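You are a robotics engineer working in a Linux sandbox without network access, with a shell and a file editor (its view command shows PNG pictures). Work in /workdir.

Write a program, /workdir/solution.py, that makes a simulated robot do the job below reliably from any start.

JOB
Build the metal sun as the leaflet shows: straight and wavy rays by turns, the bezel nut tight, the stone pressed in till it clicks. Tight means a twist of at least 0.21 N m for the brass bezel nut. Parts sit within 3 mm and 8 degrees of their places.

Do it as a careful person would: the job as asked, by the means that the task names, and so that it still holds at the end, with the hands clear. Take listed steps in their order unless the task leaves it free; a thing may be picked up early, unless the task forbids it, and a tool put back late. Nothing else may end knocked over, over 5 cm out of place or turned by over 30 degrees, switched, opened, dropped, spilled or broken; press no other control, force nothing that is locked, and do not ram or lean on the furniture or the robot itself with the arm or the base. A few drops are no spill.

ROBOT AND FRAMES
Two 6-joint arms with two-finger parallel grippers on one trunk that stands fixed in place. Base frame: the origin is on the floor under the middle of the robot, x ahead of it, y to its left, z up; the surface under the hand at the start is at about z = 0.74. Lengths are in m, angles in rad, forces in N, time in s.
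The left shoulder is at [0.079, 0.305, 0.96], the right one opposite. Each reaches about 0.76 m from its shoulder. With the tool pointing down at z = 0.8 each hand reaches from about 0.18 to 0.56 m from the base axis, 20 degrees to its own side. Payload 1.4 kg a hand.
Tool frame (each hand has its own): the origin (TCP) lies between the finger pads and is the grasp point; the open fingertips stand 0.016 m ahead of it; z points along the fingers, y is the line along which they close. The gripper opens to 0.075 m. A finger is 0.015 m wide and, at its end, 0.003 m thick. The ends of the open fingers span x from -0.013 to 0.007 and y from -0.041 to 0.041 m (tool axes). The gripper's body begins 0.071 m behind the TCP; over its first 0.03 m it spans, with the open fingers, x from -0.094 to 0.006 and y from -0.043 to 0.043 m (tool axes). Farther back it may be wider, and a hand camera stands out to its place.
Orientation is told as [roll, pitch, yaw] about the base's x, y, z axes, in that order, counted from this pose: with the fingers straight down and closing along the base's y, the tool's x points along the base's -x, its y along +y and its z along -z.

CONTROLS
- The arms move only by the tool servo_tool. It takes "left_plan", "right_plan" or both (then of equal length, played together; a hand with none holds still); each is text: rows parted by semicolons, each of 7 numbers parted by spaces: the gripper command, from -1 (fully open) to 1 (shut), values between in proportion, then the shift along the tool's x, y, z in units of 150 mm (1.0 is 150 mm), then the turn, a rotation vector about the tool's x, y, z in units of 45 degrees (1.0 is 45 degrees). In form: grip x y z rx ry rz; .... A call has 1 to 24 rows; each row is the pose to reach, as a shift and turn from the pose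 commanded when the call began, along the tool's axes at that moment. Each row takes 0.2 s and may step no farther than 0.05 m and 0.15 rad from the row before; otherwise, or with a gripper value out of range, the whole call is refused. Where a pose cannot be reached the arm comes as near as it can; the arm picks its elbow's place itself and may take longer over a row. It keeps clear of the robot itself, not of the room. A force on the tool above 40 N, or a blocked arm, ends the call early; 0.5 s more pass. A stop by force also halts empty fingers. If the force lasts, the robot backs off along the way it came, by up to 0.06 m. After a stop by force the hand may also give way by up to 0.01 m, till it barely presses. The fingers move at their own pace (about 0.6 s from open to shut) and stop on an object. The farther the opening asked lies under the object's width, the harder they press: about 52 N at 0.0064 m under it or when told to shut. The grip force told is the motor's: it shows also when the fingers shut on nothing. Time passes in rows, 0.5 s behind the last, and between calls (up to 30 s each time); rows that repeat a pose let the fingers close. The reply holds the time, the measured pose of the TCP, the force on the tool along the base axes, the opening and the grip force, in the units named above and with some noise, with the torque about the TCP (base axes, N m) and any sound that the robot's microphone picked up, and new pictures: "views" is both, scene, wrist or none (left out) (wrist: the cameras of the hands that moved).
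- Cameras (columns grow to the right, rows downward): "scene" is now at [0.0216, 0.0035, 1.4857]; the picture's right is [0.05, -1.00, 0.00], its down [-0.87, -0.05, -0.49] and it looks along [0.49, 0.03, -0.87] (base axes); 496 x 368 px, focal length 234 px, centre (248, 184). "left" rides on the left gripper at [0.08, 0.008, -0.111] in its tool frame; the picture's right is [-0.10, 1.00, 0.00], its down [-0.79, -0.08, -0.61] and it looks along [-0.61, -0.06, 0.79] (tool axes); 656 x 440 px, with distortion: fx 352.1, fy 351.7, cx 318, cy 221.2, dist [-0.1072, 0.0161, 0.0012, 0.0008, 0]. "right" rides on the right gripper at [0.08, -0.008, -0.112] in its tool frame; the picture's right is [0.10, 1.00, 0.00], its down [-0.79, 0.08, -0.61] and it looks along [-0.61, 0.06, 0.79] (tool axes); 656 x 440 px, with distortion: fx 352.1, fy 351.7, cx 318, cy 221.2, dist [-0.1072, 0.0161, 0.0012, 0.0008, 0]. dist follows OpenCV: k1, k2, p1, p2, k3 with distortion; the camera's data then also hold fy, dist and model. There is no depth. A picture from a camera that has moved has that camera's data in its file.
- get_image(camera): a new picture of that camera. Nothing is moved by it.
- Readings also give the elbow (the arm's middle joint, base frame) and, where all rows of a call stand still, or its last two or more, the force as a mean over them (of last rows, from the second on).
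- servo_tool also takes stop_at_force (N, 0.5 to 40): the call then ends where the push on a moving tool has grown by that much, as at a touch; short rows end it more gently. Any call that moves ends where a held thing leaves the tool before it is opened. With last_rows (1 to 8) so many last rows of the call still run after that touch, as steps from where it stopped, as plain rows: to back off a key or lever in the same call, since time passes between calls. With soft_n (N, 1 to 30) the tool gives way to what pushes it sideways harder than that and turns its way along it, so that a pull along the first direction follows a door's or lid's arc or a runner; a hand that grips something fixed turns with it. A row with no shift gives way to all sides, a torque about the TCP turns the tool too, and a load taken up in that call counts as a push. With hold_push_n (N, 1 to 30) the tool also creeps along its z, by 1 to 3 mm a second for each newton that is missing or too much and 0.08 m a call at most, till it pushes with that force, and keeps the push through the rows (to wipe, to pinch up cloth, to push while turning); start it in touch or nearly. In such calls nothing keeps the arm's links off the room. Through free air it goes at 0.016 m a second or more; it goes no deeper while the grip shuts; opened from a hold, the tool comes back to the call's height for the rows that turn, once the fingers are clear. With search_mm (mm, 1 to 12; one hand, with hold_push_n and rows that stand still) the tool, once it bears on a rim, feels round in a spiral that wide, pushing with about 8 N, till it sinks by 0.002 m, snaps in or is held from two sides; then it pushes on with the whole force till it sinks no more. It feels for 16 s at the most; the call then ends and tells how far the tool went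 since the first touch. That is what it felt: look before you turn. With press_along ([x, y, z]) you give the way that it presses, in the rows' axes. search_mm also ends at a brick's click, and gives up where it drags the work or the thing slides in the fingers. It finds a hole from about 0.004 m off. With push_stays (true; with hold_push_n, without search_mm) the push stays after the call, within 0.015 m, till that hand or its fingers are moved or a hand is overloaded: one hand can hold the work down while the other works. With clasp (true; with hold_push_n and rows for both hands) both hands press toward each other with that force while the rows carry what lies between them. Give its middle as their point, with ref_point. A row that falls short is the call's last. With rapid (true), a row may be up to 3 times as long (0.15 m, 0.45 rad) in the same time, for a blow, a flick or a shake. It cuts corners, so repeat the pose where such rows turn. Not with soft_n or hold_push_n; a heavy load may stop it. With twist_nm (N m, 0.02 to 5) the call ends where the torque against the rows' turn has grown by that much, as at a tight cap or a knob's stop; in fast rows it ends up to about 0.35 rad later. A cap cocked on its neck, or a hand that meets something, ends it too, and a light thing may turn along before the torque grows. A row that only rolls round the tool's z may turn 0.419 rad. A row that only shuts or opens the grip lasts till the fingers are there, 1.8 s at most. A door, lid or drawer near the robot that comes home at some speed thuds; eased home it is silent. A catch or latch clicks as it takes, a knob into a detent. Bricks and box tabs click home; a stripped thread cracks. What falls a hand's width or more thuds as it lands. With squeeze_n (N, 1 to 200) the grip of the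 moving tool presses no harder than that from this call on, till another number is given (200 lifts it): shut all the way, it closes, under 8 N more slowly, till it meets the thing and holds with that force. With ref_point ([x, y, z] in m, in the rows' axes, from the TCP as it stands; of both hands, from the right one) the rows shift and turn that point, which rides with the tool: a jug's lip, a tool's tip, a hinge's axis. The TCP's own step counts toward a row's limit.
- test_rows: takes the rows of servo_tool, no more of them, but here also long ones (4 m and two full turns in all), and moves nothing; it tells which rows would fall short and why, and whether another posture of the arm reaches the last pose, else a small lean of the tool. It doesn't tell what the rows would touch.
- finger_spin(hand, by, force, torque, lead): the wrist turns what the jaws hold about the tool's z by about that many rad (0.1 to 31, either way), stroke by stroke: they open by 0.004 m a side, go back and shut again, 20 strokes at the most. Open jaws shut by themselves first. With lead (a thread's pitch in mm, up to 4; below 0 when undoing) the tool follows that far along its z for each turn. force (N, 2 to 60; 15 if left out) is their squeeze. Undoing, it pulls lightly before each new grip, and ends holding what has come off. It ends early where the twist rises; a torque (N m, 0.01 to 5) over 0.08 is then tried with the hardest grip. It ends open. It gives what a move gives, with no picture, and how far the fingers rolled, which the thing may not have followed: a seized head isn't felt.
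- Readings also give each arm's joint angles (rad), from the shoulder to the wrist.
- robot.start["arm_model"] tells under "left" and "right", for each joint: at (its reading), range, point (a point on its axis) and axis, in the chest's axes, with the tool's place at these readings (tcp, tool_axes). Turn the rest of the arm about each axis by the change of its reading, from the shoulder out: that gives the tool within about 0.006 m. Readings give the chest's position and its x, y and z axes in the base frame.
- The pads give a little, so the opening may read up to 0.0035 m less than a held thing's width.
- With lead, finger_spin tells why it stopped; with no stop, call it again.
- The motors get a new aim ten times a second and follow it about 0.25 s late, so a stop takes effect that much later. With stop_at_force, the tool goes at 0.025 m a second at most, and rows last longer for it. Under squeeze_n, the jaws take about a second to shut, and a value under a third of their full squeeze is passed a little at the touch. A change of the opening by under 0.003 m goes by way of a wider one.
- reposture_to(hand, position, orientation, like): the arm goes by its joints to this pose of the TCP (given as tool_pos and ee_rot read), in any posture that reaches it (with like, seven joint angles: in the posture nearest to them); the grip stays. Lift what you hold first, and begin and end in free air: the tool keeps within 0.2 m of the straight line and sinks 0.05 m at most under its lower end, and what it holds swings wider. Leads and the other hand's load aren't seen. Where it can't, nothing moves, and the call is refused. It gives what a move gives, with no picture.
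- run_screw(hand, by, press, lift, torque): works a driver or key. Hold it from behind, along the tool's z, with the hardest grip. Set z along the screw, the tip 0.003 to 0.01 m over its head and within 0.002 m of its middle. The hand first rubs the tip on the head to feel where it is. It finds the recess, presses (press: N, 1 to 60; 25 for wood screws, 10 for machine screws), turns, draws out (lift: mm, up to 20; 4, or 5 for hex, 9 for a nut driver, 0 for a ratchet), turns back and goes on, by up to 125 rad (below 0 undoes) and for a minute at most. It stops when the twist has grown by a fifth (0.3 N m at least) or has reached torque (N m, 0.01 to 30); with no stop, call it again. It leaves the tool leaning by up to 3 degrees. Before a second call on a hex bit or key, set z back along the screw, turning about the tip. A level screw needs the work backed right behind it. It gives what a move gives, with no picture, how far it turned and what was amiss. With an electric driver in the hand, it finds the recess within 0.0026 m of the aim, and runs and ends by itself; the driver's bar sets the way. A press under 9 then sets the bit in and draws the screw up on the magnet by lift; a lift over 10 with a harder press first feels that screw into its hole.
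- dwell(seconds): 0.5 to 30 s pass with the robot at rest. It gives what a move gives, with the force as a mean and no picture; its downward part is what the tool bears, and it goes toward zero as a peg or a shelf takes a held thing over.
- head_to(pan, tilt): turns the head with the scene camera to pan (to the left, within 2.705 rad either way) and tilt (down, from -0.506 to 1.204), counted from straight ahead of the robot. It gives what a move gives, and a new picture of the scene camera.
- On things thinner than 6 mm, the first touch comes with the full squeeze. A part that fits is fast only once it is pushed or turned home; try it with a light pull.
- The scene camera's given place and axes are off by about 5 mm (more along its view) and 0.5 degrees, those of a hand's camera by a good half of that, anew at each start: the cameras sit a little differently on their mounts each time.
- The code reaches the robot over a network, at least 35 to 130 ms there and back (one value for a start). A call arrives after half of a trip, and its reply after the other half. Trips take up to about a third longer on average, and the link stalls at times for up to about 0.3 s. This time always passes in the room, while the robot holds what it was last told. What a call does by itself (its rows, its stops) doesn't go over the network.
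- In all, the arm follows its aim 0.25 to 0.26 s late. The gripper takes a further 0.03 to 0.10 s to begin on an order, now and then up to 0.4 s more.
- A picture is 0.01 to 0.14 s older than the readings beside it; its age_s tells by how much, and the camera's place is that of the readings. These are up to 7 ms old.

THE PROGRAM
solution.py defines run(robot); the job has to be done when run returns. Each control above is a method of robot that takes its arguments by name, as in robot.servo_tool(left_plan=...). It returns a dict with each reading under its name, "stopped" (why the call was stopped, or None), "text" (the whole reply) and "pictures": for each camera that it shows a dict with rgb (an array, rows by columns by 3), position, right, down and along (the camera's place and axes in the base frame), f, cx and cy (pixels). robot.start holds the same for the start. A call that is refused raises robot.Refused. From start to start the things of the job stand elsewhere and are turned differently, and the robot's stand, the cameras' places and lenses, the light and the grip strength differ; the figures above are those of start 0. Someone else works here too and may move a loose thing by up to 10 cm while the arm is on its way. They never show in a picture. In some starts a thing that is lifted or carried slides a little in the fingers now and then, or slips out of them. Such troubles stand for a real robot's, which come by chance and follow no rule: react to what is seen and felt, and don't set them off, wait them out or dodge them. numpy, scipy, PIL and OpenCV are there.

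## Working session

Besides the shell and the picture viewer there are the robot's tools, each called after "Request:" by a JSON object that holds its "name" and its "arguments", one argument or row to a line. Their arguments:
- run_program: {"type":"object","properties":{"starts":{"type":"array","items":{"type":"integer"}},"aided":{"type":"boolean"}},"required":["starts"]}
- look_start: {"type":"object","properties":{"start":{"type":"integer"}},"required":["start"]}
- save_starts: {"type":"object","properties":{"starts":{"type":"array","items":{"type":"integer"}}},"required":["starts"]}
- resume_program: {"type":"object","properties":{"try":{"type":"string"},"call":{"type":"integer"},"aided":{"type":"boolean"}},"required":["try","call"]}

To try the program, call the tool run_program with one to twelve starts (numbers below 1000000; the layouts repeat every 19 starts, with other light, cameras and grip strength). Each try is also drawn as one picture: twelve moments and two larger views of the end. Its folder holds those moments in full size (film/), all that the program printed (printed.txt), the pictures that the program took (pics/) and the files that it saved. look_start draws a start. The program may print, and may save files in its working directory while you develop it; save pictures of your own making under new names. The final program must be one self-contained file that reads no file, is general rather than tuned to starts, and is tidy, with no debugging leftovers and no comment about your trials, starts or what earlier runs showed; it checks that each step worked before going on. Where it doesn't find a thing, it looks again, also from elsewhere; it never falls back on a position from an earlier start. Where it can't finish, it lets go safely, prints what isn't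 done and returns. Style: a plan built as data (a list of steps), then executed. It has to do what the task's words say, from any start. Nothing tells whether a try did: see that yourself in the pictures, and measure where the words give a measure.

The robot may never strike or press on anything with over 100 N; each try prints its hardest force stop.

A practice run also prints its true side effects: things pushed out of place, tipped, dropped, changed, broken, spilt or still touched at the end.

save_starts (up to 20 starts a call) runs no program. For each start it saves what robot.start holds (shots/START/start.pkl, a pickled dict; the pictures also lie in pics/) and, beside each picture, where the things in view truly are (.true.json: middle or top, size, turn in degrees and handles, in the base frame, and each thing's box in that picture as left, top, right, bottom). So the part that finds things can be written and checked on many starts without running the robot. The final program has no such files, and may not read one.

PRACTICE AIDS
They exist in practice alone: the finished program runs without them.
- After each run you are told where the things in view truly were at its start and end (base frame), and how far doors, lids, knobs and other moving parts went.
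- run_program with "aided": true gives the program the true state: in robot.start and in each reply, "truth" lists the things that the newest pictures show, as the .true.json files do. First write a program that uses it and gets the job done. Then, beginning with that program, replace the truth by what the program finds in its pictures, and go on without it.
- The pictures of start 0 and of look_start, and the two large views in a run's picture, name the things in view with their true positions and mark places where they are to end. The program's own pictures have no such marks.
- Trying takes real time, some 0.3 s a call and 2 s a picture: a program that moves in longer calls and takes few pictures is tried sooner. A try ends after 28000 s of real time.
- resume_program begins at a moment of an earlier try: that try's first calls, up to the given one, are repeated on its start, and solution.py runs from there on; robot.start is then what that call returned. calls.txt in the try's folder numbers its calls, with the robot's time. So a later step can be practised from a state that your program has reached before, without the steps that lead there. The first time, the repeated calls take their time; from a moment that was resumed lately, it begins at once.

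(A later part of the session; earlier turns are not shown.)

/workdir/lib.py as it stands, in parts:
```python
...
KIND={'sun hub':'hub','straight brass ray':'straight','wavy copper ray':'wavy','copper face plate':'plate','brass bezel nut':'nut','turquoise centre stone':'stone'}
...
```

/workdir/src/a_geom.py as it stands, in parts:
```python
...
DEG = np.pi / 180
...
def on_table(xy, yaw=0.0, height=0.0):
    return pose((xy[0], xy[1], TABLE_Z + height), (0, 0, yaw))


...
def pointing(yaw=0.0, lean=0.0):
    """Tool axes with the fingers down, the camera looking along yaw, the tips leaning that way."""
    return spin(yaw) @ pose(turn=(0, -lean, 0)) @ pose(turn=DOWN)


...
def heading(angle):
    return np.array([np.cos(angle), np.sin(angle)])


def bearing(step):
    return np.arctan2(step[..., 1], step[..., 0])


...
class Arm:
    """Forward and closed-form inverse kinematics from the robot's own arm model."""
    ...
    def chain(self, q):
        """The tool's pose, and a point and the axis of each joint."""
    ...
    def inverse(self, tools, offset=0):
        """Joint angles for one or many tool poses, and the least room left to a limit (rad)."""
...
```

```bash
cd /workdir && cat src/h_route.py
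```

```text
# ---------------------------------------------------------------- grasps and routes

SEAT_RADIUS = 46.5 * MM
SUN_RADIUS = 0.12
WIDTHS = {"hub": 7.8 * MM, "straight": 18 * MM, "wavy": 20 * MM, "plate": 42.2 * MM, "nut": 31.6 * MM, "stone": 26 * MM}
DISCS = {kind: np.array(discs) * MM for kind, discs in {    # what a part covers: x, y, height, radius
    "hub": [(0, 0, 8, 46), (0, 0, 29, 4)], "plate": [(0, 0, 4, 45), (0, 0, 13, 21)],
    "nut": [(0, 0, 16, 16)], "stone": [(0, 0, 15, 13)],
    "straight": [(-9, 0, 8, 8), (5, 0, 10, 10), (19, 0, 10, 10), (33, 0, 10, 8), (46, 0, 10, 7), (57, 0, 9, 6),
                 (67, 0, 9, 5)],
    "wavy": [(-9, 0, 8, 8), (5, 0, 10, 10), (19, 3, 10, 10), (33, -3, 10, 8), (45, -3, 10, 7), (56, 3, 9, 6)]}.items()}
HAND_BODY = np.array([(0, 0, 16, 3), (88, 0, -112, 22)]      # balls in the tool frame: tips, camera, body
                     + [(x, y, -83, 12) for x in (-85, -3) for y in (-40, 40)]) * MM


def seat(pocket):
    """The pose of a ray in a pocket, in the hub's frame."""
    return spin(pocket * np.pi / 5) @ shift(SEAT_RADIUS)


@dataclass(eq=False)
class Grasp:
    hand: Hand
    tool: np.ndarray    # in the part's frame
    lean: float
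    backward: bool      # the camera is on the side of a ray's tip

    @staticmethod
    def all(hands, kind):
        """The ways to hold a kind of part, each placed by the lowest corner of the fingertips."""
        corner = {"straight": [(8, 0, 0.3), (25, 0, 0.3)], "wavy": [(12, 2, 0.3), (30, 2, 0.3)],
                  "hub": [(-6, 0, 10.5)], "plate": [(-6, 0, 5.5)], "nut": [(-6, 0, 2.5)], "stone": [(-6, 0, 4)]}[kind]
        return [Grasp(hand, pose(np.multiply(xyz, MM)) @ spin(side * np.pi) @ shift(lean * 0.1 * MM)
                      @ pointing(0, lean * DEG) @ shift(-6 * MM, 0, -16 * MM), lean * DEG, bool(side))
                for hand in hands for side, xyz in enumerate(corner) for lean in (0, 12, 24, 33, 40, 45)]


def turns(kind, poses):
    """Poses, with a new last axis for the turns that make no difference to a part."""
    angles = [0] if kind in RAYS else np.arange(-180, 180, 18) * DEG
    return np.asarray(poses)[..., None, :, :] @ np.array([spin(a) for a in angles])


class Router:
    """Finds who takes a part how, and where it's put down on the way when one move won't do."""

    def __init__(self, hands, view, others):
        self.hands, self.view = hands, view
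        self.discs = np.concatenate([np.zeros((0, 4))] + [np.c_[carry(p.pose, DISCS[p.kind][:, :3]), DISCS[p.kind][:, 3]]
                                                         for p in others])
        self.covered = np.ones(view.room.shape)
        for x, y, _, radius in self.discs:
            self.covered = np.minimum(self.covered, np.hypot(view.X - x, view.Y[:, None] - y) - radius)

    def finger_gap(self, kind, tools):
        """How far the fingers stay from other parts when they are just clear of this one."""
        y = WIDTHS[kind] / 2 + 0.004
        tips = carry(tools, [(x, s * y, z) for s in (-1, 1) for x, z in ((0.003, 0.015), (-0.006, 0.012))])
        return self.view.at(self.covered, tips).min(-1) - 0.003

    def room(self, hand, tools):
        """The room left to the joints' limits at these poses; none where the hand would touch something."""
        room = np.minimum(hand.room(tools), hand.room(shift(z=0.04) @ tools))
        body, radii = carry(tools, HAND_BODY[:, :3]), HAND_BODY[:, 3]
        leeway = self.view.at(self.view.leeway, body) + 0.35 * (body[..., 2] - TABLE_Z) - radii
        clear, low = leeway > 0.006, body[..., 1:, 2] - radii[1:]
        for x, y, top, radius in self.discs[self.discs[:, 2] > low.min(initial=1) - 0.004]:
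            clear[..., 1:] &= (low > top + 0.004) | (norm(body[..., 1:, :2] - [x, y]) > radius + radii[1:] + 0.008)
        return np.where(clear.all(-1), room, 0)

    def costs(self, grasp, kind, poses, crowded=False):
        """What it costs to hold a part at each pose; infinite where it can't be done."""
        tools = poses @ grasp.tool
        room, gap = self.room(grasp.hand, tools), 1 if crowded else self.finger_gap(kind, tools)
        cost = (grasp.lean / 0.6) ** 2 + 0.2 * grasp.backward + 0.3 * np.exp(-4 * room.clip(0)) + 2 * np.exp(-gap / 0.004)
        return np.where((room > 0.05) & (gap > -0.004), cost, np.inf)

    def taking_cost(self, kind, poses):
        return np.min([self.costs(g, kind, turns(kind, poses)).min(-1) for g in Grasp.all(self.hands, kind)], axis=0)

    def best_rake(self, part):
        """(hand, the tool's poses at both ends) of a fingertip stroke that draws a part within reach."""
        discs, strokes, ends, crowding = DISCS[part.kind][part.kind in ("hub", "plate"):], [], [], []
        for hand, swerve, x in itertools.product(self.hands, (-0.6, -0.3, 0, 0.3, 0.6),
                                                 (-0.006, 0.004, 0.012, 0.019, 0.03, 0.042) if part.kind in RAYS else [0]):
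            touch = carry(part.pose, [x, 0, 0])[:2]
            outward = bearing(touch - hand.arm.base)
            away = heading(outward + swerve)
            along, across = ((carry(part.pose, discs[:, :3])[:, :2] - touch) @ np.transpose([away, [-away[1], away[0]]])).T
            depth = np.where(np.abs(across) < discs[:, 3] + 0.008, along + discs[:, 3], 0).max()
            lift = part.pose[2, 3] - TABLE_Z + {"hub": 0.012, "plate": 0.006}.get(part.kind, -0.001)
            tip = on_table(touch + (depth + 0.012) * away, height=lift)
            tools = np.array([tip @ pointing(outward, tilt * DEG) @ spin(roll * DEG) @ shift(-6 * MM, 0, -16 * MM)
                              for tilt in (10, 20, 30, 38, 45, 50) for roll in (-60, 60)])
            tools = tools[self.room(hand, tools) > 0.05]
            moved, gap = part.pose, self.view.at(self.covered, tip[:2, 3]) - 0.004
            for length in np.arange(1, 11) * 0.01 if len(tools) else []:
                moved = pushed(part.kind, moved, x, -0.01 * away)
                points = carry(moved, DISCS[part.kind][:, :3])
                gap = min(gap, (self.view.at(self.covered, points) - DISCS[part.kind][:, 3]).min())
                strokes.append((hand, tools[0], shift(*(-(length + 0.018) * away)) @ tools[0]))
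                ends.append([moved, shift(*(0.012 * away)) @ moved])
                crowding.append(np.exp(-gap / 0.008) + 4 * length + swerve ** 2 + 20 * max(depth - 0.012, 0)
                                + 30 * max(norm(carry(moved, [0.02, 0, 0])[:2] - hand.arm.base) - 0.55, 0))
        if not strokes:
            raise Failure("the %s lies out of reach" % NAMES[part.kind])
        return strokes[np.argmin(np.minimum(self.taking_cost(part.kind, np.array(ends)), 4).mean(1) + crowding)]

    def free_places(self, kind, site):
        """Poses where a part can be put down, outside the sun's site, and how cramped each is."""
        x, y = np.meshgrid(np.arange(self.view.near, 0.6, 0.02), np.arange(-0.56, 0.56, 0.02))
        yaws = np.arange(0, 360, 20) * DEG if kind in RAYS else np.zeros(1)
        poses = many_on_table(x.reshape(-1, 1), y.reshape(-1, 1), yaws).reshape(-1, 4, 4)
        points, radii = carry(poses, DISCS[kind][:, :3])[..., :2], DISCS[kind][:, 3]
        gaps = np.minimum(self.view.at(self.covered, points), self.view.at(self.view.room, points))
        gap = (np.minimum(gaps, norm(points - site) - SUN_RADIUS - 0.005) - radii).min(-1)
        return poses[gap > 0.012], np.exp(-gap[gap > 0.012] / 0.02)

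    def next_move(self, part, finish, site, aside=False):
        """(cost, grasp, the part's pose as taken, its pose as put down, whether that is the goal).

        finish(grasp) gives the cost and pose of the goal; with aside the part only leaves the site.
        """
        grasps, here = Grasp.all(self.hands, part.kind), turns(part.kind, part.pose)
        taking = np.array([self.costs(g, part.kind, here) for g in grasps])
        ends = [finish(g) for g in grasps]
        holding = np.array([cost for cost, _ in ends])
        total = taking.min(1) + holding
        g = total.argmin()
        if not aside and total[g] < 1.6 or not np.isfinite(taking).any():
            return total[g], grasps[g], here[taking[g].argmin()], ends[g][1], True
        places, cramped = self.free_places(part.kind, site)
        places = turns(part.kind, places)
        putting = np.array([self.costs(g, part.kind, places) for g in grasps])
        least, onward = putting.min(2) + cramped, holding
        for _ in range(2):
            rest = (least + onward[:, None]).min(0) + 1.5 + norm(places[:, 0, :2, 3] - site)
            onward = np.minimum(holding, (least + rest).min(1, initial=np.inf))
        way = norm(places[:, 0, :2, 3] - part.pose[:2, 3])
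        staged = taking.min(1)[:, None] + least + way + (np.minimum(rest, 8) if aside else rest)
        if not aside and total[g] <= staged.min(initial=np.inf) + 0.5 or not staged.size:
            return np.inf if aside else total[g], grasps[g], here[taking[g].argmin()], ends[g][1], True
        g, k = np.unravel_index(staged.argmin(), staged.shape)
        return staged[g, k], grasps[g], here[taking[g].argmin()], places[k, putting[g, k].argmin()], False

    def goal(self, kind, target, builder):
        """The finish for next_move: a part's place in the sun, held upright enough."""
        most = {"hub": 45, "plate": 30, "nut": 1, "stone": 15}.get(kind, 26) * DEG
        poses = turns(kind, target)

        def finish(grasp):
            if grasp.lean > most or kind == "nut" and grasp.hand is not builder:
                return np.inf, None
            costs = self.costs(grasp, kind, poses, crowded=True)
            return costs.min(), poses[costs.argmin()]
        return finish

    def choose_site(self, hub, parts):
        """The hub's pose and the arm that reaches all round it, with few parts in the way."""
        x, y = np.meshgrid(np.arange(self.view.near + 0.1, 0.56, 0.01), np.arange(-0.4, 0.4, 0.01))
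        sites = np.r_[[hub.xy], np.c_[x.ravel(), y.ravel()]]
        room = self.view.at(self.view.room, sites)
        base = np.where(room > 0.095, 40 * np.maximum(0.135 - room, 0), np.inf) + (np.arange(len(sites)) > 0)
        for part in parts:
            base = base + in_site(part, sites)
        options = []
        for hand in self.hands:
            hubs = many_on_table(*sites.T, bearing(sites - hand.arm.base))
            upright = hubs @ shift(0.015, 0, 0.035) @ pointing()
            seats = hubs[:, None] @ np.array([seat(k / 2) for k in range(20)])
            seating = np.min([self.costs(g, "wavy", seats @ shift(0.01), crowded=True)
                              for g in Grasp.all([hand], "wavy") if g.lean < 0.3], axis=0).sum(1) / 2
            handed = sum(min(self.costs(g, p.kind, turns(p.kind, p.pose)).min() for g in Grasp.all([hand], p.kind)) > 1
                         for p in parts)
            middle = 8 * np.maximum(0.17 - SIDES[hand.side] * sites[:, 1], 0) * (sites[:, 0] > 0.42)
            cost = base + seating + handed + middle + np.where(hand.room(upright) > 0.05, 0, np.inf)
            options.append((cost.min(), hubs[cost.argmin()], hand))
        cost, site, hand = min(options, key=lambda option: option[0])
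        if np.isinf(cost):
            raise Failure("there is no place within reach to build the sun")
        return site, hand


def pushed(kind, where, x, step):
    """A part's pose after the point x on its axis is dragged by a small step."""
    lever = where[:2, 0] * (x - 0.019) * (kind in RAYS)
    angle = (lever[0] * step[1] - lever[1] * step[0]) / (lever @ lever + 0.019 ** 2)
    return shift(*step) @ where @ shift(x) @ spin(angle) @ shift(-x)


def in_site(part, sites):
    """Whether a part lies where the sun will stand (for one site or many)."""
    points = carry(part.pose, DISCS[part.kind][:, :3])[:, :2]
    return (norm(np.asarray(sites)[..., None, :] - points) - DISCS[part.kind][:, 3]).min(-1) < SUN_RADIUS + 0.008
```

```bash
cd /workdir && cat src/i_work.py src/z_plan.py
```

```text
# ---------------------------------------------------------------- the work

class Workshop:
    """What is known of the table, and the skills that change it."""

    def __init__(self, robot):
        self.robot, self.calibration = robot, Calibration()
        self.hands = [Hand(robot, side, self.calibration) for side in SIDES]
        self.parts = [Part(kind) for kind in ("hub", "plate", "nut", "stone") + RAYS * 5]
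        self.hub = self.parts[0]
        self.offset = np.zeros(2)      # from the head camera's idea of a place to the hands'
        self.view = self.site = self.builder = self.inspector = None
        self.glances = 0

    def loose(self, *kinds):
        return [p for p in self.parts[1:] if p.place is None and p.pose is not None and p.kind in (kinds or NAMES)]

    def built(self):
        return [p for p in self.parts if p.place is not None]

    def router(self, *without):
        return Router(self.hands, self.view, [p for p in self.parts if p.pose is not None and p not in without])

    def use(self, hand):
        for other in self.hands:
            if other is not hand:
                other.park()
        return hand

    def lose(self, part):
        part.pose = part.place = None
        self.calibration.forget(part)

    # ---- looking

    def look_at(self, xy, hand=None, turn=0.0, height=0.075):
        """Hold a hand's camera over a place; returns the hand and its picture."""
        hand = self.use(hand or min(self.hands, key=lambda h: norm(xy - h.arm.base)))
        outward, router = bearing(xy - hand.arm.base), self.router()
        for lean, short, yaw in itertools.product((0, 10, 20, 28, 35), (0, 0.02), (turn, 0)):
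            tool = on_table(xy, outward + yaw, height + 0.016) @ shift(-short - lean * 2.4 * MM) @ pointing(0, lean * DEG)
            if router.room(hand, tool) > 0.08:
                hand.opening = hand.FULL_OPENING
                hand.travel(tool)
                return hand, hand.look()
        raise Failure("a place on the table can't be looked at")

    def identify(self, spot, wanted):
        """Look closely at a spot; if one of the wanted parts lies there, note its pose."""
        self.glances += 1
        hand, picture = self.look_at(spot.xy, turn=(0, 1.0, -1.0)[self.glances % 3])
        for kind in spot.kinds:
            part = next((p for p in wanted if p.kind == kind and p.pose is None), None)
            taken = [p.xy for p in self.parts if p.pose is not None]
            if part and measure(hand, picture, part, spot.xy, max(spot.size, 0.04), taken):
                return part
        return None

    def survey(self):
        """Check with the head camera that all lies where it's thought to; find what doesn't."""
        self.use(None)
        reply = self.robot.head_to(pan=0.0, tilt=1.05)
        self.view = TableView(Picture(reply["pictures"]["scene"]), self.offset)
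        spots, pairs = list(self.view.spots), []
        for part in self.loose() + [self.hub] * (self.hub.pose is not None):
            spot = min(self.view.spots, key=lambda s: norm(s.xy - part.xy) - s.size)
            if norm(spot.xy - part.xy) > max(0.022, spot.size - 0.03):
                self.lose(part)
            elif spot in spots:
                spots.remove(spot)
                pairs += [part.xy - spot.xy] * (spot.size < 0.055)
        for spot in sorted(spots, key=lambda s: s.xy[1]) + self.view.spots:
            missing = [p for p in self.parts if p.pose is None]
            part = self.identify(spot, missing) if missing else None
            pairs += [part.xy - spot.xy] if part else []
        self.offset = self.offset + (np.median(pairs, axis=0) if len(pairs) > 2 else 0)
        self.view = TableView(Picture(reply["pictures"]["scene"]), self.offset)
        Hand.note("survey", len(self.view.spots), (self.offset * 1e3).round(1), [p.kind for p in self.parts if p.pose is None])
        missing = [NAMES[p.kind] for p in self.parts if p.pose is None]
        if missing:
            raise Failure("not found: " + ", ".join(missing))

    def sun(self):
        return Shape.joined([(self.hub.shape, np.eye(4))] + [(p.shape, p.place) for p in self.built()])

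    def track_sun(self, picture, loosely=False):
        """Fit the hub with all that is built into it, from where it was last seen."""
        sun, guess = self.sun(), inv(picture.camera) @ levelled(self.hub.pose)
        spread = [0.004, 0.004, 0.002, 0.01, 0.01, 0.03 if loosely else 0.01]
        fit = picture.fit(sun, guess, spread, WIDE)
        for x, y in [(1, 0), (-1, 0), (0, 1), (0, -1)] if fit.share < 0.8 else []:
            fit = max(fit, picture.fit(sun, guess @ shift(0.005 * x, 0.005 * y), spread, WIDE), key=lambda f: f.score)
        Hand.note("sun", mmdeg(as_vector(inv(self.hub.pose) @ picture.camera @ fit.pose)), round(fit.share, 2), int(fit.score))
        if fit.share < 0.65:
            raise Failure("the sun isn't where it was")
        self.hub.pose = picture.camera @ fit.pose
        for part in self.built():
            part.pose = self.hub.pose @ part.place
        return fit

    def inspect(self, hand, *parts, turn=0.0):
        """Measure the sun from above, and how each of these built-in parts sits in it."""
        hand, picture = self.look_at(self.hub.xy, hand, turn)
        whole = self.track_sun(picture, loosely=True)
        self.inspector, found = hand, {}
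        for part in parts:
            others = Shape.joined([(self.hub.shape, np.eye(4))] + [(p.shape, p.place) for p in self.built() if p is not part])
            fit = picture.fit(part.shape, whole.pose @ part.place, spread_of(part.kind, 0.003, 0.003, 0.03, 0.05), WIDE,
                              [(others, whole.pose)])
            found[part] = inv(whole.pose) @ fit.pose if fit.share > 0.65 else None
            Hand.note("sits", part.kind, mmdeg(as_vector(inv(part.place) @ inv(whole.pose) @ fit.pose)), round(fit.share, 2))
        return found

    # ---- handling loose parts

    def take(self, part, grasp, where):
        """Pick a part up; `where` is its pose, turned as the grasp was planned."""
        hand = self.use(grasp.hand)
        gap = self.router(part).finger_gap(part.kind, where @ grasp.tool)
        hand.opening = min(WIDTHS[part.kind] + np.clip(gap + 0.008, 0.007, 0.018), hand.FULL_OPENING)
        hand.travel(shift(z=0.03) @ where @ grasp.tool)
        before = part.pose
        if not measure(hand, hand.look(), part, part.xy, 0.015):
            self.lose(part)
            raise Failure("the %s is no longer where it was" % NAMES[part.kind])
        where = part.pose if part.kind in RAYS else pose(part.pose[:3, 3], where[:3, :3])
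        if norm(part.pose[:2, 3] - before[:2, 3]) > 0.01:
            raise Failure("the %s has moved" % NAMES[part.kind])
        hand.descend(where @ grasp.tool, within=1.8 * MM, tries=3)
        hand.grip(0)
        self.calibration.forget(part)
        Hand.note("take", hand.side[0], part.kind, int(grasp.lean / DEG), "B" * grasp.backward, hand.width)
        if abs(hand.width - WIDTHS[part.kind] + 0.001) > 0.003:
            self.lose(part)
            raise Failure("the fingers didn't close on the " + NAMES[part.kind])
        hand.part, hand.held = part, inv(hand.tool) @ part.pose
        hand.held[1, 3] = (inv(grasp.tool) @ inv(where) @ part.pose)[1, 3]
        hand.move(shift(z=0.012) @ hand.tool, step=0.006)

    def holding_at(self, hand, where, tool):
        """The tool's pose that has the held part level at `where`; a round part keeps the tool's heading."""
        if hand.part.kind not in RAYS:
            where = where @ spin(yaw_of(inv(where) @ tool @ hand.held))
        return where @ inv(hand.held)

    def carry_to(self, hand, tool, under):
        """Carry the held part to a pose of the tool, with its underside just above what it passes."""
        start, end = (hand.tool @ hand.held)[:2, 3], (tool @ hand.held)[:2, 3]
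        discs = self.router(hand.part).discs
        near = (norm(np.linspace(start, end, 30)[:, None] - discs[:, :2]) - discs[:, 3]).min(0) < 0.09
        height = max(discs[near, 2].max(initial=TABLE_Z) + 0.012 - TABLE_Z, under, 0.015)
        hand.travel(tool, height + (carry(tool, [0, 0, 0.016]) - (tool @ hand.held)[:3, 3])[2])

    def let_go(self, hand):
        hand.grip(hand.width + 0.011)
        hand.part = hand.held = None
        hand.move(shift(z=0.03) @ hand.tool, step=0.008)

    def put_down(self, hand, where, tool):
        """Set the held part on the table and look where it has come to lie."""
        part, tool = hand.part, self.holding_at(hand, where, tool)
        self.carry_to(hand, shift(z=0.015) @ tool, 0)
        hand.move(shift(z=-0.003) @ tool, step=0.004)
        part.pose = levelled(hand.tool @ hand.held)
        self.let_go(hand)
        if not measure(hand, hand.look(), part, part.xy, 0.015):
            self.lose(part)
            raise Failure("the %s isn't seen where it was put down" % NAMES[part.kind])

    def rake(self, part):
        """Draw a part that can't be grasped towards the robot with a fingertip."""
        hand, first, last = self.router(part).best_rake(part)
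        if not measure(*self.look_at(part.xy, hand, height=0.055), part, part.xy, 0.03):
            self.lose(part)
            raise Failure("the %s is no longer where it was" % NAMES[part.kind])
        hand, first, last = self.router(part).best_rake(part)
        Hand.note("rake", hand.side[0], part.kind, (first[:3, 3] * 1e3).round(), (last[:3, 3] * 1e3).round(), np.arccos(-first[2, 2]) / DEG)
        self.use(hand).opening = 0
        hand.travel(shift(z=0.025) @ first)
        hand.descend(shift(z=0.003) @ first, drop=0.015, within=2.5 * MM, tries=2)
        self.calibration.forget(part)
        hand.move(first, last, step=0.006)
        hand.move(last + (first - last) * 0.01 / norm((first - last)[:3, 3]) + shift(z=0.02) - np.eye(4), step=0.008)
        near = part.xy + 0.6 * (last - first)[:2, 3]
        if not measure(*self.look_at(near, hand), part, near, 0.045, [p.xy for p in self.loose() if p is not part]):
            self.lose(part)
            raise Failure("the %s isn't seen after drawing it nearer" % NAMES[part.kind])

    def fetch(self, part, target, aside=False):
        """Get a part into a hand that can set it on the target, or with aside only out of the site.

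        Returns that hand and the planned pose of its tool.
        """
        for _ in range(8):
            router = self.router(part)
            cost, grasp, here, there, final = router.next_move(
                part, router.goal(part.kind, target, self.builder), self.site[:2, 3], aside)
            if np.isinf(cost):
                self.rake(part)
                continue
            if final and part is not self.hub and self.inspector is not grasp.hand:
                self.inspect(grasp.hand)
            self.take(part, grasp, here)
            if final:
                return grasp.hand, there @ grasp.tool
            self.put_down(grasp.hand, there, there @ grasp.tool)
            if aside:
                return None
        raise Failure("the %s can't be brought to its place" % NAMES[part.kind])

    # ---- building

    def line_up(self, hand, place, tool, clear, within):
        """Hold the part `clear` above its place in the sun, to within so much sideways as the camera sees it."""
        self.carry_to(hand, shift(z=clear + 0.01) @ self.holding_at(hand, self.hub.pose @ place, tool), 0)
        for attempt in range(8):
            picture = hand.look()
            measure_held(hand, picture)
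            self.track_sun(picture)
            miss = inv(self.hub.pose @ place) @ hand.tool @ hand.held
            Hand.note("MISS", mmdeg(as_vector(miss)))
            points = [(-0.014, 0, 0), (0, 0, 0)] if hand.part.kind in RAYS else [(0, 0, 0)]
            if attempt and norm((carry(miss, points) - points)[:, :2] * [0.6 if hand.part.kind in RAYS else 1, 1]).max() < within * (1 + attempt / 10):
                break
            hand.descend(shift(z=clear) @ self.holding_at(hand, self.hub.pose @ place, tool), within=within, tries=3)
        return miss[2, 3]

    def set_in(self, hand, place, tool, clear, within):
        """Lower the held part into its place, lining it up anew if it comes to rest too high."""
        for _ in range(4):
            height, start = self.line_up(hand, place, tool, clear, within), hand.tool[2, 3]
            hand.sink(height + 0.004)
            Hand.note("SUNK", round(height * 1e3, 1), round((start - hand.tool[2, 3]) * 1e3, 1), hand.reply[hand.side + "_force"])
            if start - hand.tool[2, 3] > height - 0.003:
                return
        raise Failure("the %s doesn't go into its place" % NAMES[hand.part.kind])

    def confirm(self, hand, part, place):
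        """Let go, and check that the part sits in its place."""
        self.let_go(hand)
        part.place = place
        found = self.inspect(hand, part)[part]
        if found is None or not sits_well(part.kind, inv(place) @ found):
            self.lose(part)
            raise Failure("the %s doesn't sit in its place" % NAMES[part.kind])
        part.place = found

    def prepare(self):
        """Choose where to build, bring everything within reach, clear the site and set the hub there."""
        for _ in range(8):
            far = [p for p in self.loose() + [self.hub] if np.isinf(self.router(p).taking_cost(p.kind, p.pose))]
            if not far:
                break
            self.rake(min(far, key=lambda p: p.xy[0]))
        if self.site is None:
            self.site, self.builder = self.router(*self.parts).choose_site(self.hub, self.loose())
            Hand.note("site", self.builder.side, self.site[:2, 3])
        self.clear_site()
        if norm(self.hub.xy - self.site[:2, 3]) > 0.008:
            hand, tool = self.fetch(self.hub, self.site)
            self.put_down(hand, self.site, tool)
        for turn in 1.0, -1.0, 0:
            measure(*self.look_at(self.hub.xy, self.builder, turn), self.hub, self.hub.xy, 0.02)
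        self.site, self.inspector = on_table(self.hub.xy, yaw_of(self.site)), self.builder

    def clear_site(self):
        while True:
            inside = [p for p in self.loose() if in_site(p, self.site[:2, 3])]
            if not inside:
                return
            part = min(inside, key=lambda p: self.router(p).taking_cost(p.kind, p.pose))
            self.fetch(part, self.site @ PLACES.get(part.kind, seat(0)), aside=True)

    def add_ray(self, kind, pocket):
        self.clear_site()
        target = levelled(self.hub.pose) @ seat(pocket)

        def effort(part):
            router = self.router(part)
            finish = router.goal(kind, target, self.builder)
            return min([4.0] + [router.costs(g, kind, part.pose) + finish(g)[0] for g in Grasp.all(self.hands, kind)]) \
                + norm(part.xy - self.hub.xy)

        part = min(self.loose(kind), key=effort)
        hand, tool = self.fetch(part, target)
        self.set_in(hand, seat(pocket) @ shift(0.4 * MM), tool, 0.008, 0.6 * MM)
        self.confirm(hand, part, seat(pocket))

    def add_plate(self):
        part, = self.loose("plate")
        self.clear_site()
        for ray, found in self.inspect(self.builder, *self.built()).items():
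            ray.place = ray.place if found is None else found
        hand, tool = self.fetch(part, levelled(self.hub.pose) @ PLACES["plate"])
        self.set_in(hand, PLACES["plate"], tool, 0.024, 0.6 * MM)
        self.confirm(hand, part, PLACES["plate"])


PLACES = {"plate": shift(z=7.7 * MM), "nut": shift(z=20.7 * MM), "stone": shift(z=33 * MM)}


def sits_well(kind, miss):
    miss = as_vector(miss)
    return norm(miss[:3]) < 2.2 * MM and norm(miss[3:] * [1, 1, kind in RAYS]) < 5 * DEG


# ---------------------------------------------------------------- the plan

PLAN = [("set the hub where it can be worked on", Workshop.prepare, ())]
PLAN += [("put a %s ray into pocket %d" % (kind, pocket + 1), Workshop.add_ray, (kind, pocket))
         for first, kind in enumerate(RAYS) for pocket in range(first, 10, 2)]
PLAN += [("put the face plate on", Workshop.add_plate, ())]


def build(shop):
    for title, step, arguments in PLAN:
        for attempt in range(4):
            try:
                Hand.note("=====", title)
                shop.survey()
                step(shop, *arguments)
                break
            except Failure as trouble:
                print("Trouble (%s): %s" % (title, trouble))
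                Hand.note("TROUBLE", trouble)
                for hand in shop.hands:
                    if hand.part:
                        return
                    hand.grip(max(hand.width + 0.01, hand.opening) if hand.width < 0.06 else 0.075)
        else:
            return
    shop.use(None)
```

```bash
cd /workdir && ls runs runs/009_start3 runs/009_start3/* && cat runs/009_start3/dbg.txt runs/009_start3/printed.txt && cat runs/009_start0/dbg.txt | grep -v -E '^(descend|# pic)' | cut -c1-200 && cat pv.py lib.py
```

```text
runs/009_start3/calls.txt
runs/009_start3/dbg.txt
runs/009_start3/film.png
runs/009_start3/log.pkl
runs/009_start3/printed.txt
runs/009_start3/solution.py

runs:
002_start0
003_start0
004_start0
004_start2
005_start2
006_start0
006_start1
006_start13
006_start16
006_start3
006_start8
007_start0
008_start0
009_start0
009_start3

runs/009_start3:
calls.txt
dbg.txt
film
film.png
log.pkl
pics
printed.txt
solution.py

runs/009_start3/film:
00_0s.png
01_7s.png
02_11s.png
03_11s.png
04_17s.png
05_23s.png
06_29s.png
07_36s.png
08_41s.png
09_41s.png
10_46s.png
11_46s.png

runs/009_start3/pics:
000_left.json
000_left.png
000_right.json
000_right.png
000_scene.json
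000_scene.png
006_scene.json
006_scene.png
010_right.json
010_right.png
013_right.json
013_right.png
015_right.json
015_right.png
018_right.json
018_right.png
020_right.json
020_right.png
023_right.json
023_right.png
029_scene.json
029_scene.png
===== set the hub where it can be worked on
# 2 servo_tool stopped in row 18 (right hand): the force on the tool passed its limit at 40 N (the readings are from after the stop); the commanded pose is now the measured one {'the right forearm leant on something, up to 16 N': '', 'stops so far': '1, the hardest at 40 N'}
TROUBLE the right arm was stopped: stopped in row 18 (right hand): the force on the tool passed its limit at 40 N (the readings are from after the stop); the commanded pose is now the measured one
# 3 servo_tool None {'stops so far': '1, the hardest at 40 N'}
# 4 servo_tool None {'stops so far': '1, the hardest at 40 N'}
===== set the hub where it can be worked on
# 5 head_to None {'stops so far': '1, the hardest at 40 N'}
# 6 servo_tool None {'stops so far': '1, the hardest at 40 N'}
# 7 servo_tool None {'stops so far': '1, the hardest at 40 N'}
# pic 8
measure r stone [ 450.8 -234.6  739.1   -0.    -0.    -0. ] 0.95 0
# 9 servo_tool None {'stops so far': '1, the hardest at 40 N'}
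# pic 10
measure r nut [ 418.5 -153.7  741.4   -0.    -0.2   -0. ] 0.98 1
# 11 servo_tool None {'stops so far': '1, the hardest at 40 N'}
# pic 12
measure r wavy [ 520.7 -126.1  739.9    0.    -0.1  -13.8] 0.91 0
# 13 servo_tool None {'stops so far': '1, the hardest at 40 N'}
# pic 14
measure r wavy [403.5 -92.8 740.5   0.   -0.   14.6] 0.91 0
# 15 servo_tool None {'stops so far': '1, the hardest at 40 N'}
# pic 16
measure r straight [581.5 -33.3 740.6  -0.   -0.1 152.9] 0.98 0
# 17 servo_tool None {'stops so far': '1, the hardest at 40 N'}
# pic 18
measure r straight [329.8 -13.7 741.4  -0.    0.   62.4] 0.79 0
# 19 servo_tool stopped in row 19 (right hand): the arm was blocked (forearm on something outside); the commanded pose is now the measured one {'the right forearm leant on something, up to 28 N': '', 'stops so far': '2, the hardest at 40 N'}
TROUBLE the right arm was stopped: stopped in row 19 (right hand): the arm was blocked (forearm on something outside); the commanded pose is now the measured one
# 20 servo_tool None {'stops so far': '2, the hardest at 40 N'}
# 21 servo_tool None {'stops so far': '2, the hardest at 40 N'}
===== set the hub where it can be worked on
# 22 servo_tool None {'the right forearm leant on something, up to 37 N': '', 'hardest press of base, trunk or arm so far': '37 N', 'stops so far': '2, the hardest at 40 N'}
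# 23 head_to None {'the right forearm leant on something, up to 36 N': '', 'hardest press of base, trunk or arm so far': '37 N', 'stops so far': '2, the hardest at 40 N'}
Trouble (set the hub where it can be worked on): the right arm was stopped: stopped in row 18 (right hand): the force on the tool passed its limit at 40 N (the readings are from after the stop); the commanded pose is now the measured one
Trouble (set the hub where it can be worked on): the right arm was stopped: stopped in row 19 (right hand): the arm was blocked (forearm on something outside); the commanded pose is now the measured one
Traceback (most recent call last):
  File "solution.py", line 1389, in run
    try: build(shop)
         ~~~~~^^^^^^
  File "solution.py", line 1344, in build
    shop.survey()
    ~~~~~~~~~~~^^
  File "solution.py", line 1095, in survey
    pairs += [part.xy - spot.xy] * (spot.size < 0.055)
             ~~~~~~~~~~~~~~~~~~~~^~~~~~~~~~~~~~~~~~~~~
TypeError: can't multiply sequence by non-int of type 'numpy.bool'
===== set the hub where it can be worked on
# 3 head_to None {}
measure r stone [ 402.3 -458.9  739.    -0.    -0.     0. ] 0.86 0
measure r nut [ 444.2 -344.3  741.3   -0.1   -0.1    0. ] 0.96 1
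measure r wavy [ 444.1 -241.3  740.     0.1   -0.   -82.3] 0.95 0
measure r straight [ 376.4 -213.   740.6    0.    -0.   -90.8] 0.98 0
measure r wavy [ 286.6 -212.2  740.6    0.1    0.   -67.2] 0.96 0
measure r wavy [ 347.9 -153.   740.    -0.     0.    29.4] 0.85 0
measure r straight [ 610.8 -102.5  740.2    0.1   -0.1 -112.5] 0.97 0
measure r hub [362.6 -13.6 740.1   0.2   0.   13.6] 0.99 1
measure r straight [443.6   5.2 740.4   0.1  -0.  -88.4] 0.94 0
measure l straight [ 571.9   15.6  740.1   -0.1   -0.  -113.5] 0.91 0
measure l wavy [555.4 107.3 740.3  -0.1   0.1   6.1] 0.95 0
measure l wavy [ 426.3  133.   740.4   -0.    -0.1 -172.4] 0.96 0
measure l straight [396.9 275.3 740.9  -0.    0.1  90.3] 0.82 0
measure l plate [462.1 477.1 740.    0.    0.1  -0. ] 0.94 0
survey 14 [-1.1  0.7] []
site right [ 0.393 -0.06 ]
measure r wavy [ 346.9 -156.1  739.6   -0.     0.    28.6] 0.91 0
take r wavy 0  0.0195
measure r wavy [ 515.9 -221.2  740.3   -0.     0.   -81.6] 0.9 0
measure l straight [447.5   5.  740.4  -0.1  -0.1 -88.1] 0.95 1
take l straight 0  0.0172
measure l straight [499.5 201.7 740.2  -0.    0.1  79. ] 0.99 0
measure r hub [366.6 -14.6 739.3   0.2  -0.1  13.3] 0.94 3
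take r hub 0  0.007
measure r hub [389.8 -60.1 740.4   0.2  -0.   17.3] 0.93 0
measure r hub [391.  -62.9 740.7   0.1  -0.   16.6] 0.97 5
measure r hub [391.1 -61.5 740.3   0.1  -0.1  17.1] 0.98 1
measure r hub [389.5 -60.5 739.5   0.2  -0.   17.7] 0.98 8
===== put a straight ray into pocket 1
# 78 head_to None {}
import sys
from lib import *
run=sys.argv[1]; run=sorted(glob.glob(f'runs/{run}*'))[-1]; L=pickle.load(open(run+'/log.pkl','rb')); sc=float(sys.argv[2]); cols=int(sys.argv[3])
ims=[]
for i in sys.argv[4:]:
    im=cv2.resize(list(L[int(i)][2]['pictures'].values())[0]['rgb'],None,fx=sc,fy=sc,interpolation=cv2.INTER_AREA if sc<1 else cv2.INTER_CUBIC); cv2.putText(im,i,(3,14),0,.5,(255,255,0),1); ims.append(im)
save(ims,'v/a.png',cols)
import pickle,glob,time,numpy as np
np.set_printoptions(suppress=True,linewidth=200,precision=3)
for _f in sorted(glob.glob('/workdir/src/[a-z]_*.py')): exec(compile(open(_f).read(),_f,'exec'))
def save(ims,fn,cols=4):
    h=max(i.shape[0] for i in ims); w=max(i.shape[1] for i in ims)
    W=np.zeros((h*((len(ims)+cols-1)//cols),w*cols,3),np.uint8)
    for k,i in enumerate(ims):
        if i.ndim==2: i=np.dstack([i]*3)
        W[(k//cols)*h:(k//cols)*h+i.shape[0],(k%cols)*w:(k%cols)*w+i.shape[1]]=np.clip(i,0,255)
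    cv2.imwrite(fn,W[...,::-1])
def draw(p,items,s=2,pad=15,crop=True,size=None):
    U=[p.project(carry(M,sh.points[sh.edges_seen(inv(M)[:3,3])])) for sh,M in items]; uv=np.concatenate(U)
    x0,y0=np.maximum(uv.min(0)-pad,0).astype(int); x1,y1=np.minimum(uv.max(0)+pad,p.rgb.shape[1::-1]).astype(int)
    if not crop or x1<=x0 or y1<=y0: x0=y0=0; y1,x1=p.rgb.shape[:2]
    if size: s=size/max(x1-x0,y1-y0)
    im=cv2.resize(p.rgb[y0:y1,x0:x1],None,fx=s,fy=s,interpolation=cv2.INTER_CUBIC)
    for u,col in zip(U,[(255,0,255),(0,255,255),(0,255,0),(0,0,255)]*9):
        for a,b in (u[p.shows(u)]-[x0,y0]+.5)*s-.5: cv2.circle(im,(int(round(a)),int(round(b))),0,col,-1)
    return im
KIND={'sun hub':'hub','straight brass ray':'straight','wavy copper ray':'wavy','copper face plate':'plate','brass bezel nut':'nut','turquoise centre stone':'stone'}
def true_pose(t):
    k=KIND[t['name']]; off={'straight':(.0282,0),'wavy':(.0232,.0015)}.get(k,(0,0))
    return on_table(t['centre'][:2],t['yaw']*DEG,t['foot_top_z'][0]-.74)@shift(-off[0],-off[1])
def read_tool(r,h): return pose(r[h+'_tool_pos'],Rotation.from_euler('xyz',r[h+'_ee_rot']).as_matrix()@DOWN)
def mmdeg(v): return np.r_[v[:3]*1e3,v[3:]/DEG].round(1)
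```

View /workdir/runs/009_start3/film.png

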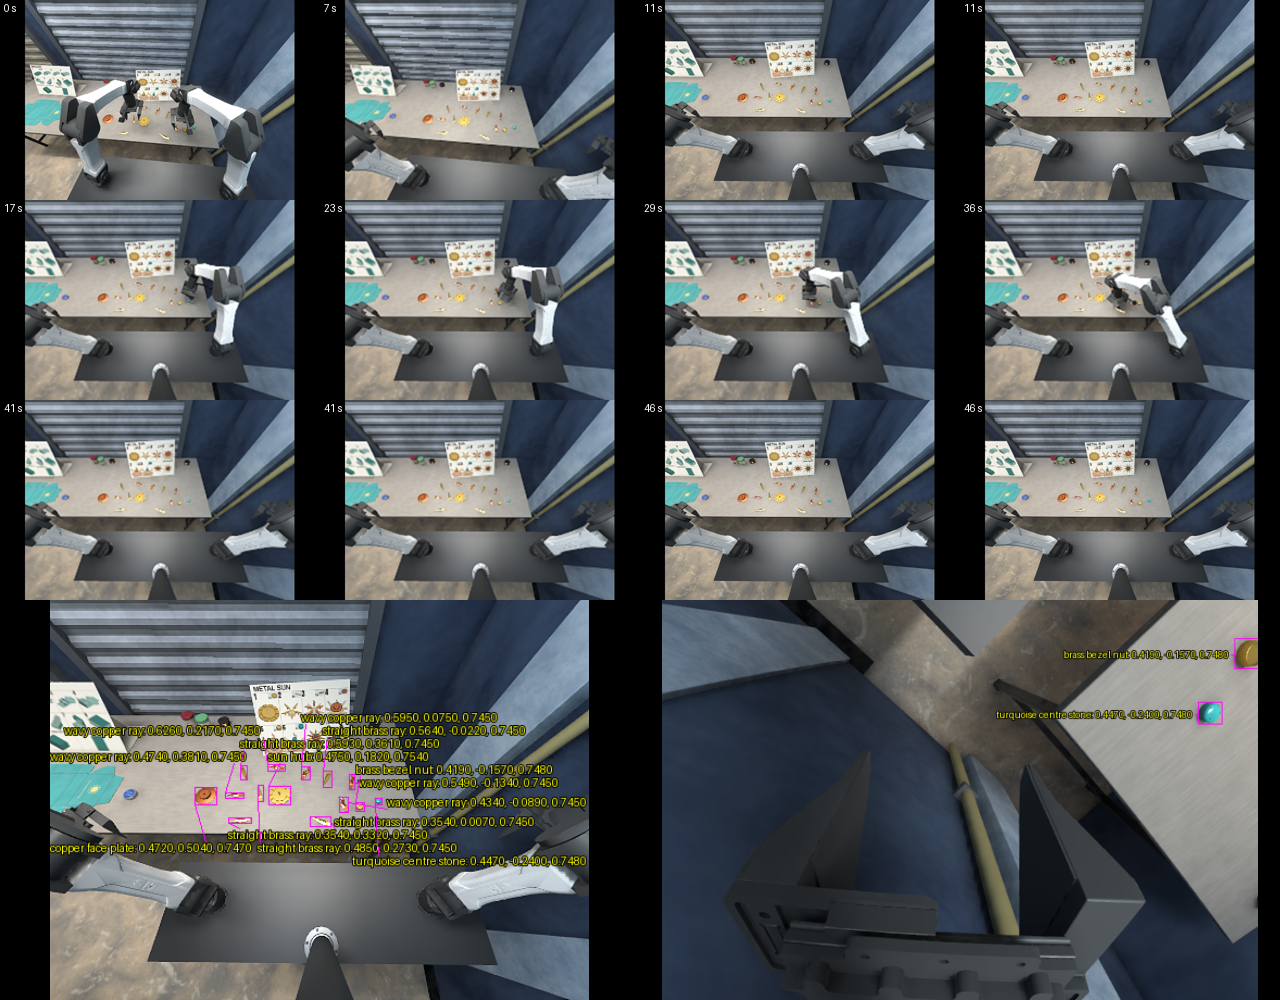

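```bash
cd /workdir && cat > /tmp/a.py <<'E'
from lib import *
L=pickle.load(open('runs/009_start3/log.pkl','rb'))
for i in (0,1,2,3,4,19,22):
    r=L[i][2]; print(i,L[i][0],r['right_tool_pos'],r['right_ee_rot'],r['right_elbow'],r['right_joint angles'],r['right_force'])
L=pickle.load(open('runs/006_start3/log.pkl','rb'))
for i in range(0,5):
    r=L[i][2]
    if 'right_tool_pos' in r: print(i,L[i][0],r['right_tool_pos'],r['right_ee_rot'],r['right_elbow'],r['right_joint angles'],r['right_force'])
for s in range(19):
    r=pickle.load(open(f'shots/{s}/start.pkl','rb'))
    print(s,r['right_tool_pos'],r['left_tool_pos'],r['head pan, tilt'])
E
python /tmp/a.py 2>&1 || PYTHONPATH=/workdir python /tmp/a.py; cat mont.py | head -20; ls shots/3 shots/3/pics
```

```text
0 start [0.3227, -0.0844, 0.9561] [0.021, -0.007, 0.003] [0.1579, -0.232, 1.205] [0.607, 0.384, 0.0, 1.459, 1.281, 1.557, 0.604] [-1.1, -0.4, 0.7]
1 servo_tool [0.3227, -0.0843, 0.9561] [0.021, -0.007, 0.003] [0.1579, -0.232, 1.205] [0.607, 0.384, 0.0, 1.459, 1.281, 1.557, 0.604] [-0.8, 0.1, -0.6]
2 servo_tool [0.1778, -0.5238, 0.9779] [-0.018, 0.017, -0.965] [0.0839, -0.342, 1.222] [-1.058, 0.106, 0.0, 1.724, 1.326, 1.59, -0.093] [0.1, 1.3, -0.2]
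3 servo_tool [0.1778, -0.5237, 0.9779] [-0.016, 0.017, -0.965] [0.0839, -0.342, 1.222] [-1.058, 0.108, 0.0, 1.724, 1.326, 1.588, -0.093] [-0.7, 1.2, -1.0]
4 servo_tool [0.1778, -0.5237, 0.9779] [-0.016, 0.017, -0.965] [0.0839, -0.342, 1.222] [-1.058, 0.108, 0.0, 1.724, 1.326, 1.588, -0.093] [-0.6, 1.4, -0.4]
19 servo_tool [0.1716, -0.5117, 0.9842] [-0.012, 0.118, -0.944] [0.0889, -0.351, 1.221] [-1.051, 0.145, 0.0, 1.679, 1.433, 1.595, -0.105] [-0.7, 0.4, 0.5]
22 servo_tool [0.1734, -0.5073, 0.9908] [0.026, 0.159, -0.96] [0.0921, -0.357, 1.22] [-1.059, 0.175, 0.0, 1.632, 1.496, 1.56, -0.098] [2.2, 14.0, -2.5]
0 start [0.3227, -0.0844, 0.9561] [0.021, -0.007, 0.003] [0.1579, -0.232, 1.205] [0.607, 0.384, 0.0, 1.459, 1.281, 1.557, 0.604] [-1.1, -0.4, 0.7]
1 servo_tool: [0.3227, -0.0843, 0.9561] [0.021, -0.007, 0.003] [0.1579, -0.232, 1.205] [0.607, 0.384, 0.0, 1.459, 1.281, 1.557, 0.604] [-0.6, 0.2, -0.5]
2 servo_tool: [0.2364, -0.532, 0.975] [-0.016, -0.004, -0.906] [0.1099, -0.365, 1.217] [-0.911, 0.237, 0.0, 1.578, 1.321, 1.587, -0.005] [1.3, -0.8, 0.8]
3 head_to:scene [0.236, -0.532, 0.975] [-0.014, -0.002, -0.907] [0.1099, -0.365, 1.217] [-0.913, 0.237, 0.0, 1.578, 1.323, 1.585, -0.005] [-0.9, 1.0, -1.0]
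4 servo_tool: [0.4088, -0.2417, 0.868] [0.002, 0.005, 0.192] [0.216, -0.2739, 1.185] [0.168, 0.553, 0.0, 1.567, 1.028, 1.569, -0.024] [-3.0, 0.1, -0.1]
0 [0.2951, -0.2636, 0.9912] [0.303, 0.3855, 0.9535] [0.052, 1.059]
1 [0.3683, -0.2795, 0.9555] [0.3034, 0.3918, 0.9538] [0.134, 0.906]
2 [0.3419, -0.1976, 0.9556] [0.308, 0.1283, 0.9758] [-0.016, 1.065]
3 [0.3227, -0.0844, 0.9561] [0.3657, 0.21, 0.956] [0.075, 0.833]
4 [0.345, -0.3049, 0.9554] [0.3062, 0.3777, 0.953] [-0.019, 1.049]
5 [0.3538, -0.1748, 0.9558] [0.3218, 0.0851, 0.9569] [-0.021, 0.977]
6 [0.2979, -0.1488, 1.0223] [0.3186, 0.1092, 0.9562] [-0.019, 1.063]
7 [0.3214, -0.0988, 0.956] [0.3099, 0.5475, 0.9586] [0.272, 1.016]
8 [0.3537, -0.4857, 0.9552] [0.2958, 0.5596, 0.956] [0.127, 1.159]
9 [0.3152, -0.2366, 0.9552] [0.2871, 0.4173, 0.9531] [0.003, 1.047]
10 [0.3065, -0.5457, 0.9563] [0.2755, 0.4456, 0.9537] [-0.014, 1.087]
11 [0.3011, -0.2543, 0.9549] [0.307, 0.3832, 0.953] [0.136, 1.072]
12 [0.3093, -0.1242, 0.9561] [0.3591, 0.1657, 0.9561] [0.175, 1.028]
13 [0.3125, -0.2412, 0.9551] [0.2993, 0.394, 0.9529] [-0.141, 1.014]
14 [0.3182, -0.0971, 0.956] [0.31, 0.2486, 0.9753] [0.288, 0.927]
15 [0.2898, -0.1667, 0.9826] [0.2739, 0.4503, 1.0143] [-0.176, 1.201]
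16 [0.3176, -0.1014, 0.9565] [0.312, 0.1186, 1.0018] [0.087, 1.065]
17 [0.3184, -0.0982, 0.9566] [0.3374, 0.2113, 0.9834] [0.284, 1.021]
18 [0.2908, -0.2661, 0.9914] [0.2668, 0.0637, 1.0088] [0.08, 1.042]
import sys
from PIL import Image, ImageDraw
def mont(files,out,cols=2,scale=1,crop=None):
    ims=[]
    for f in files:
        im=Image.open(f).convert('RGB')
        if crop: im=im.crop(crop)
        im=im.resize((int(im.width*scale),int(im.height*scale)),Image.BICUBIC)
        ImageDraw.Draw(im).text((2,2),f.split('/')[-1],fill=(255,0,255)); ims.append(im)
    w=max(i.width for i in ims);h=max(i.height for i in ims)
    W=Image.new('RGB',(w*cols,h*((len(ims)+cols-1)//cols)))
    for i,im in enumerate(ims): W.paste(im,((i%cols)*w,(i//cols)*h))
    W.save(out)
if __name__=='__main__':
    a=sys.argv
    crop=tuple(map(int,a[4].split(','))) if a[4]!='-' else None
    mont(a[5:],a[1],int(a[2]),float(a[3]),crop)
shots/3:
pics
start.pkl

shots/3/pics:
000_left.json
000_left.png
000_left.true.json
000_right.json
000_right.png
000_right.true.json
000_scene.json
000_scene.png
000_scene.true.json
```

```bash
cd /workdir && cat > /tmp/a.py <<'E'
from lib import *
import json
r=pickle.load(open('shots/0/start.pkl','rb'))
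arm=Arm(r['arm_model']['right'],r['chest position'])
print(arm.limits, arm.base)
for rad in (0.10,0.13,0.16,0.2):
  for z in (0.85,0.9,0.95,1.0):
    for lean in (0,20,40):
        az=-45*DEG
        m=on_table(arm.base+rad*heading(az),az,z-0.74)@pointing(0,lean*DEG)
        q,room=arm.inverse(m)
        if room>0.05: 
            t,p,a=arm.chain(q); print(rad,z,lean,q.round(2),round(float(room),2),p[2:5].round(2).tolist())
for s in range(19):
    T=json.load(open(f'shots/{s}/pics/000_scene.true.json'))
    T=T if isinstance(T,list) else T.get('things',T)
    c=np.array([t['centre'][:2] for t in T if t['name'] in KIND])
    b=bearing(c-[0.02,0])/DEG
    print(s,len(c),b.min().round(),b.max().round(),c[:,1].min(),c[:,1].max())
E
PYTHONPATH=/workdir python /tmp/a.py
```

```text
Traceback (most recent call last):
  File "/tmp/a.py", line 1, in <module>
    from lib import *
  File "/workdir/lib.py", line 3, in <module>
    for _f in sorted(glob.glob('/workdir/src/[a-z]_*.py')): exec(compile(open(_f).read(),_f,'exec'))
                                                            ~~~~^^^^^^^^^^^^^^^^^^^^^^^^^^^^^^^^^^^^
  File "/workdir/src/a_geom.py", line 11, in <module>
    import cv2
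ModuleNotFoundError: No module named 'cv2'
```

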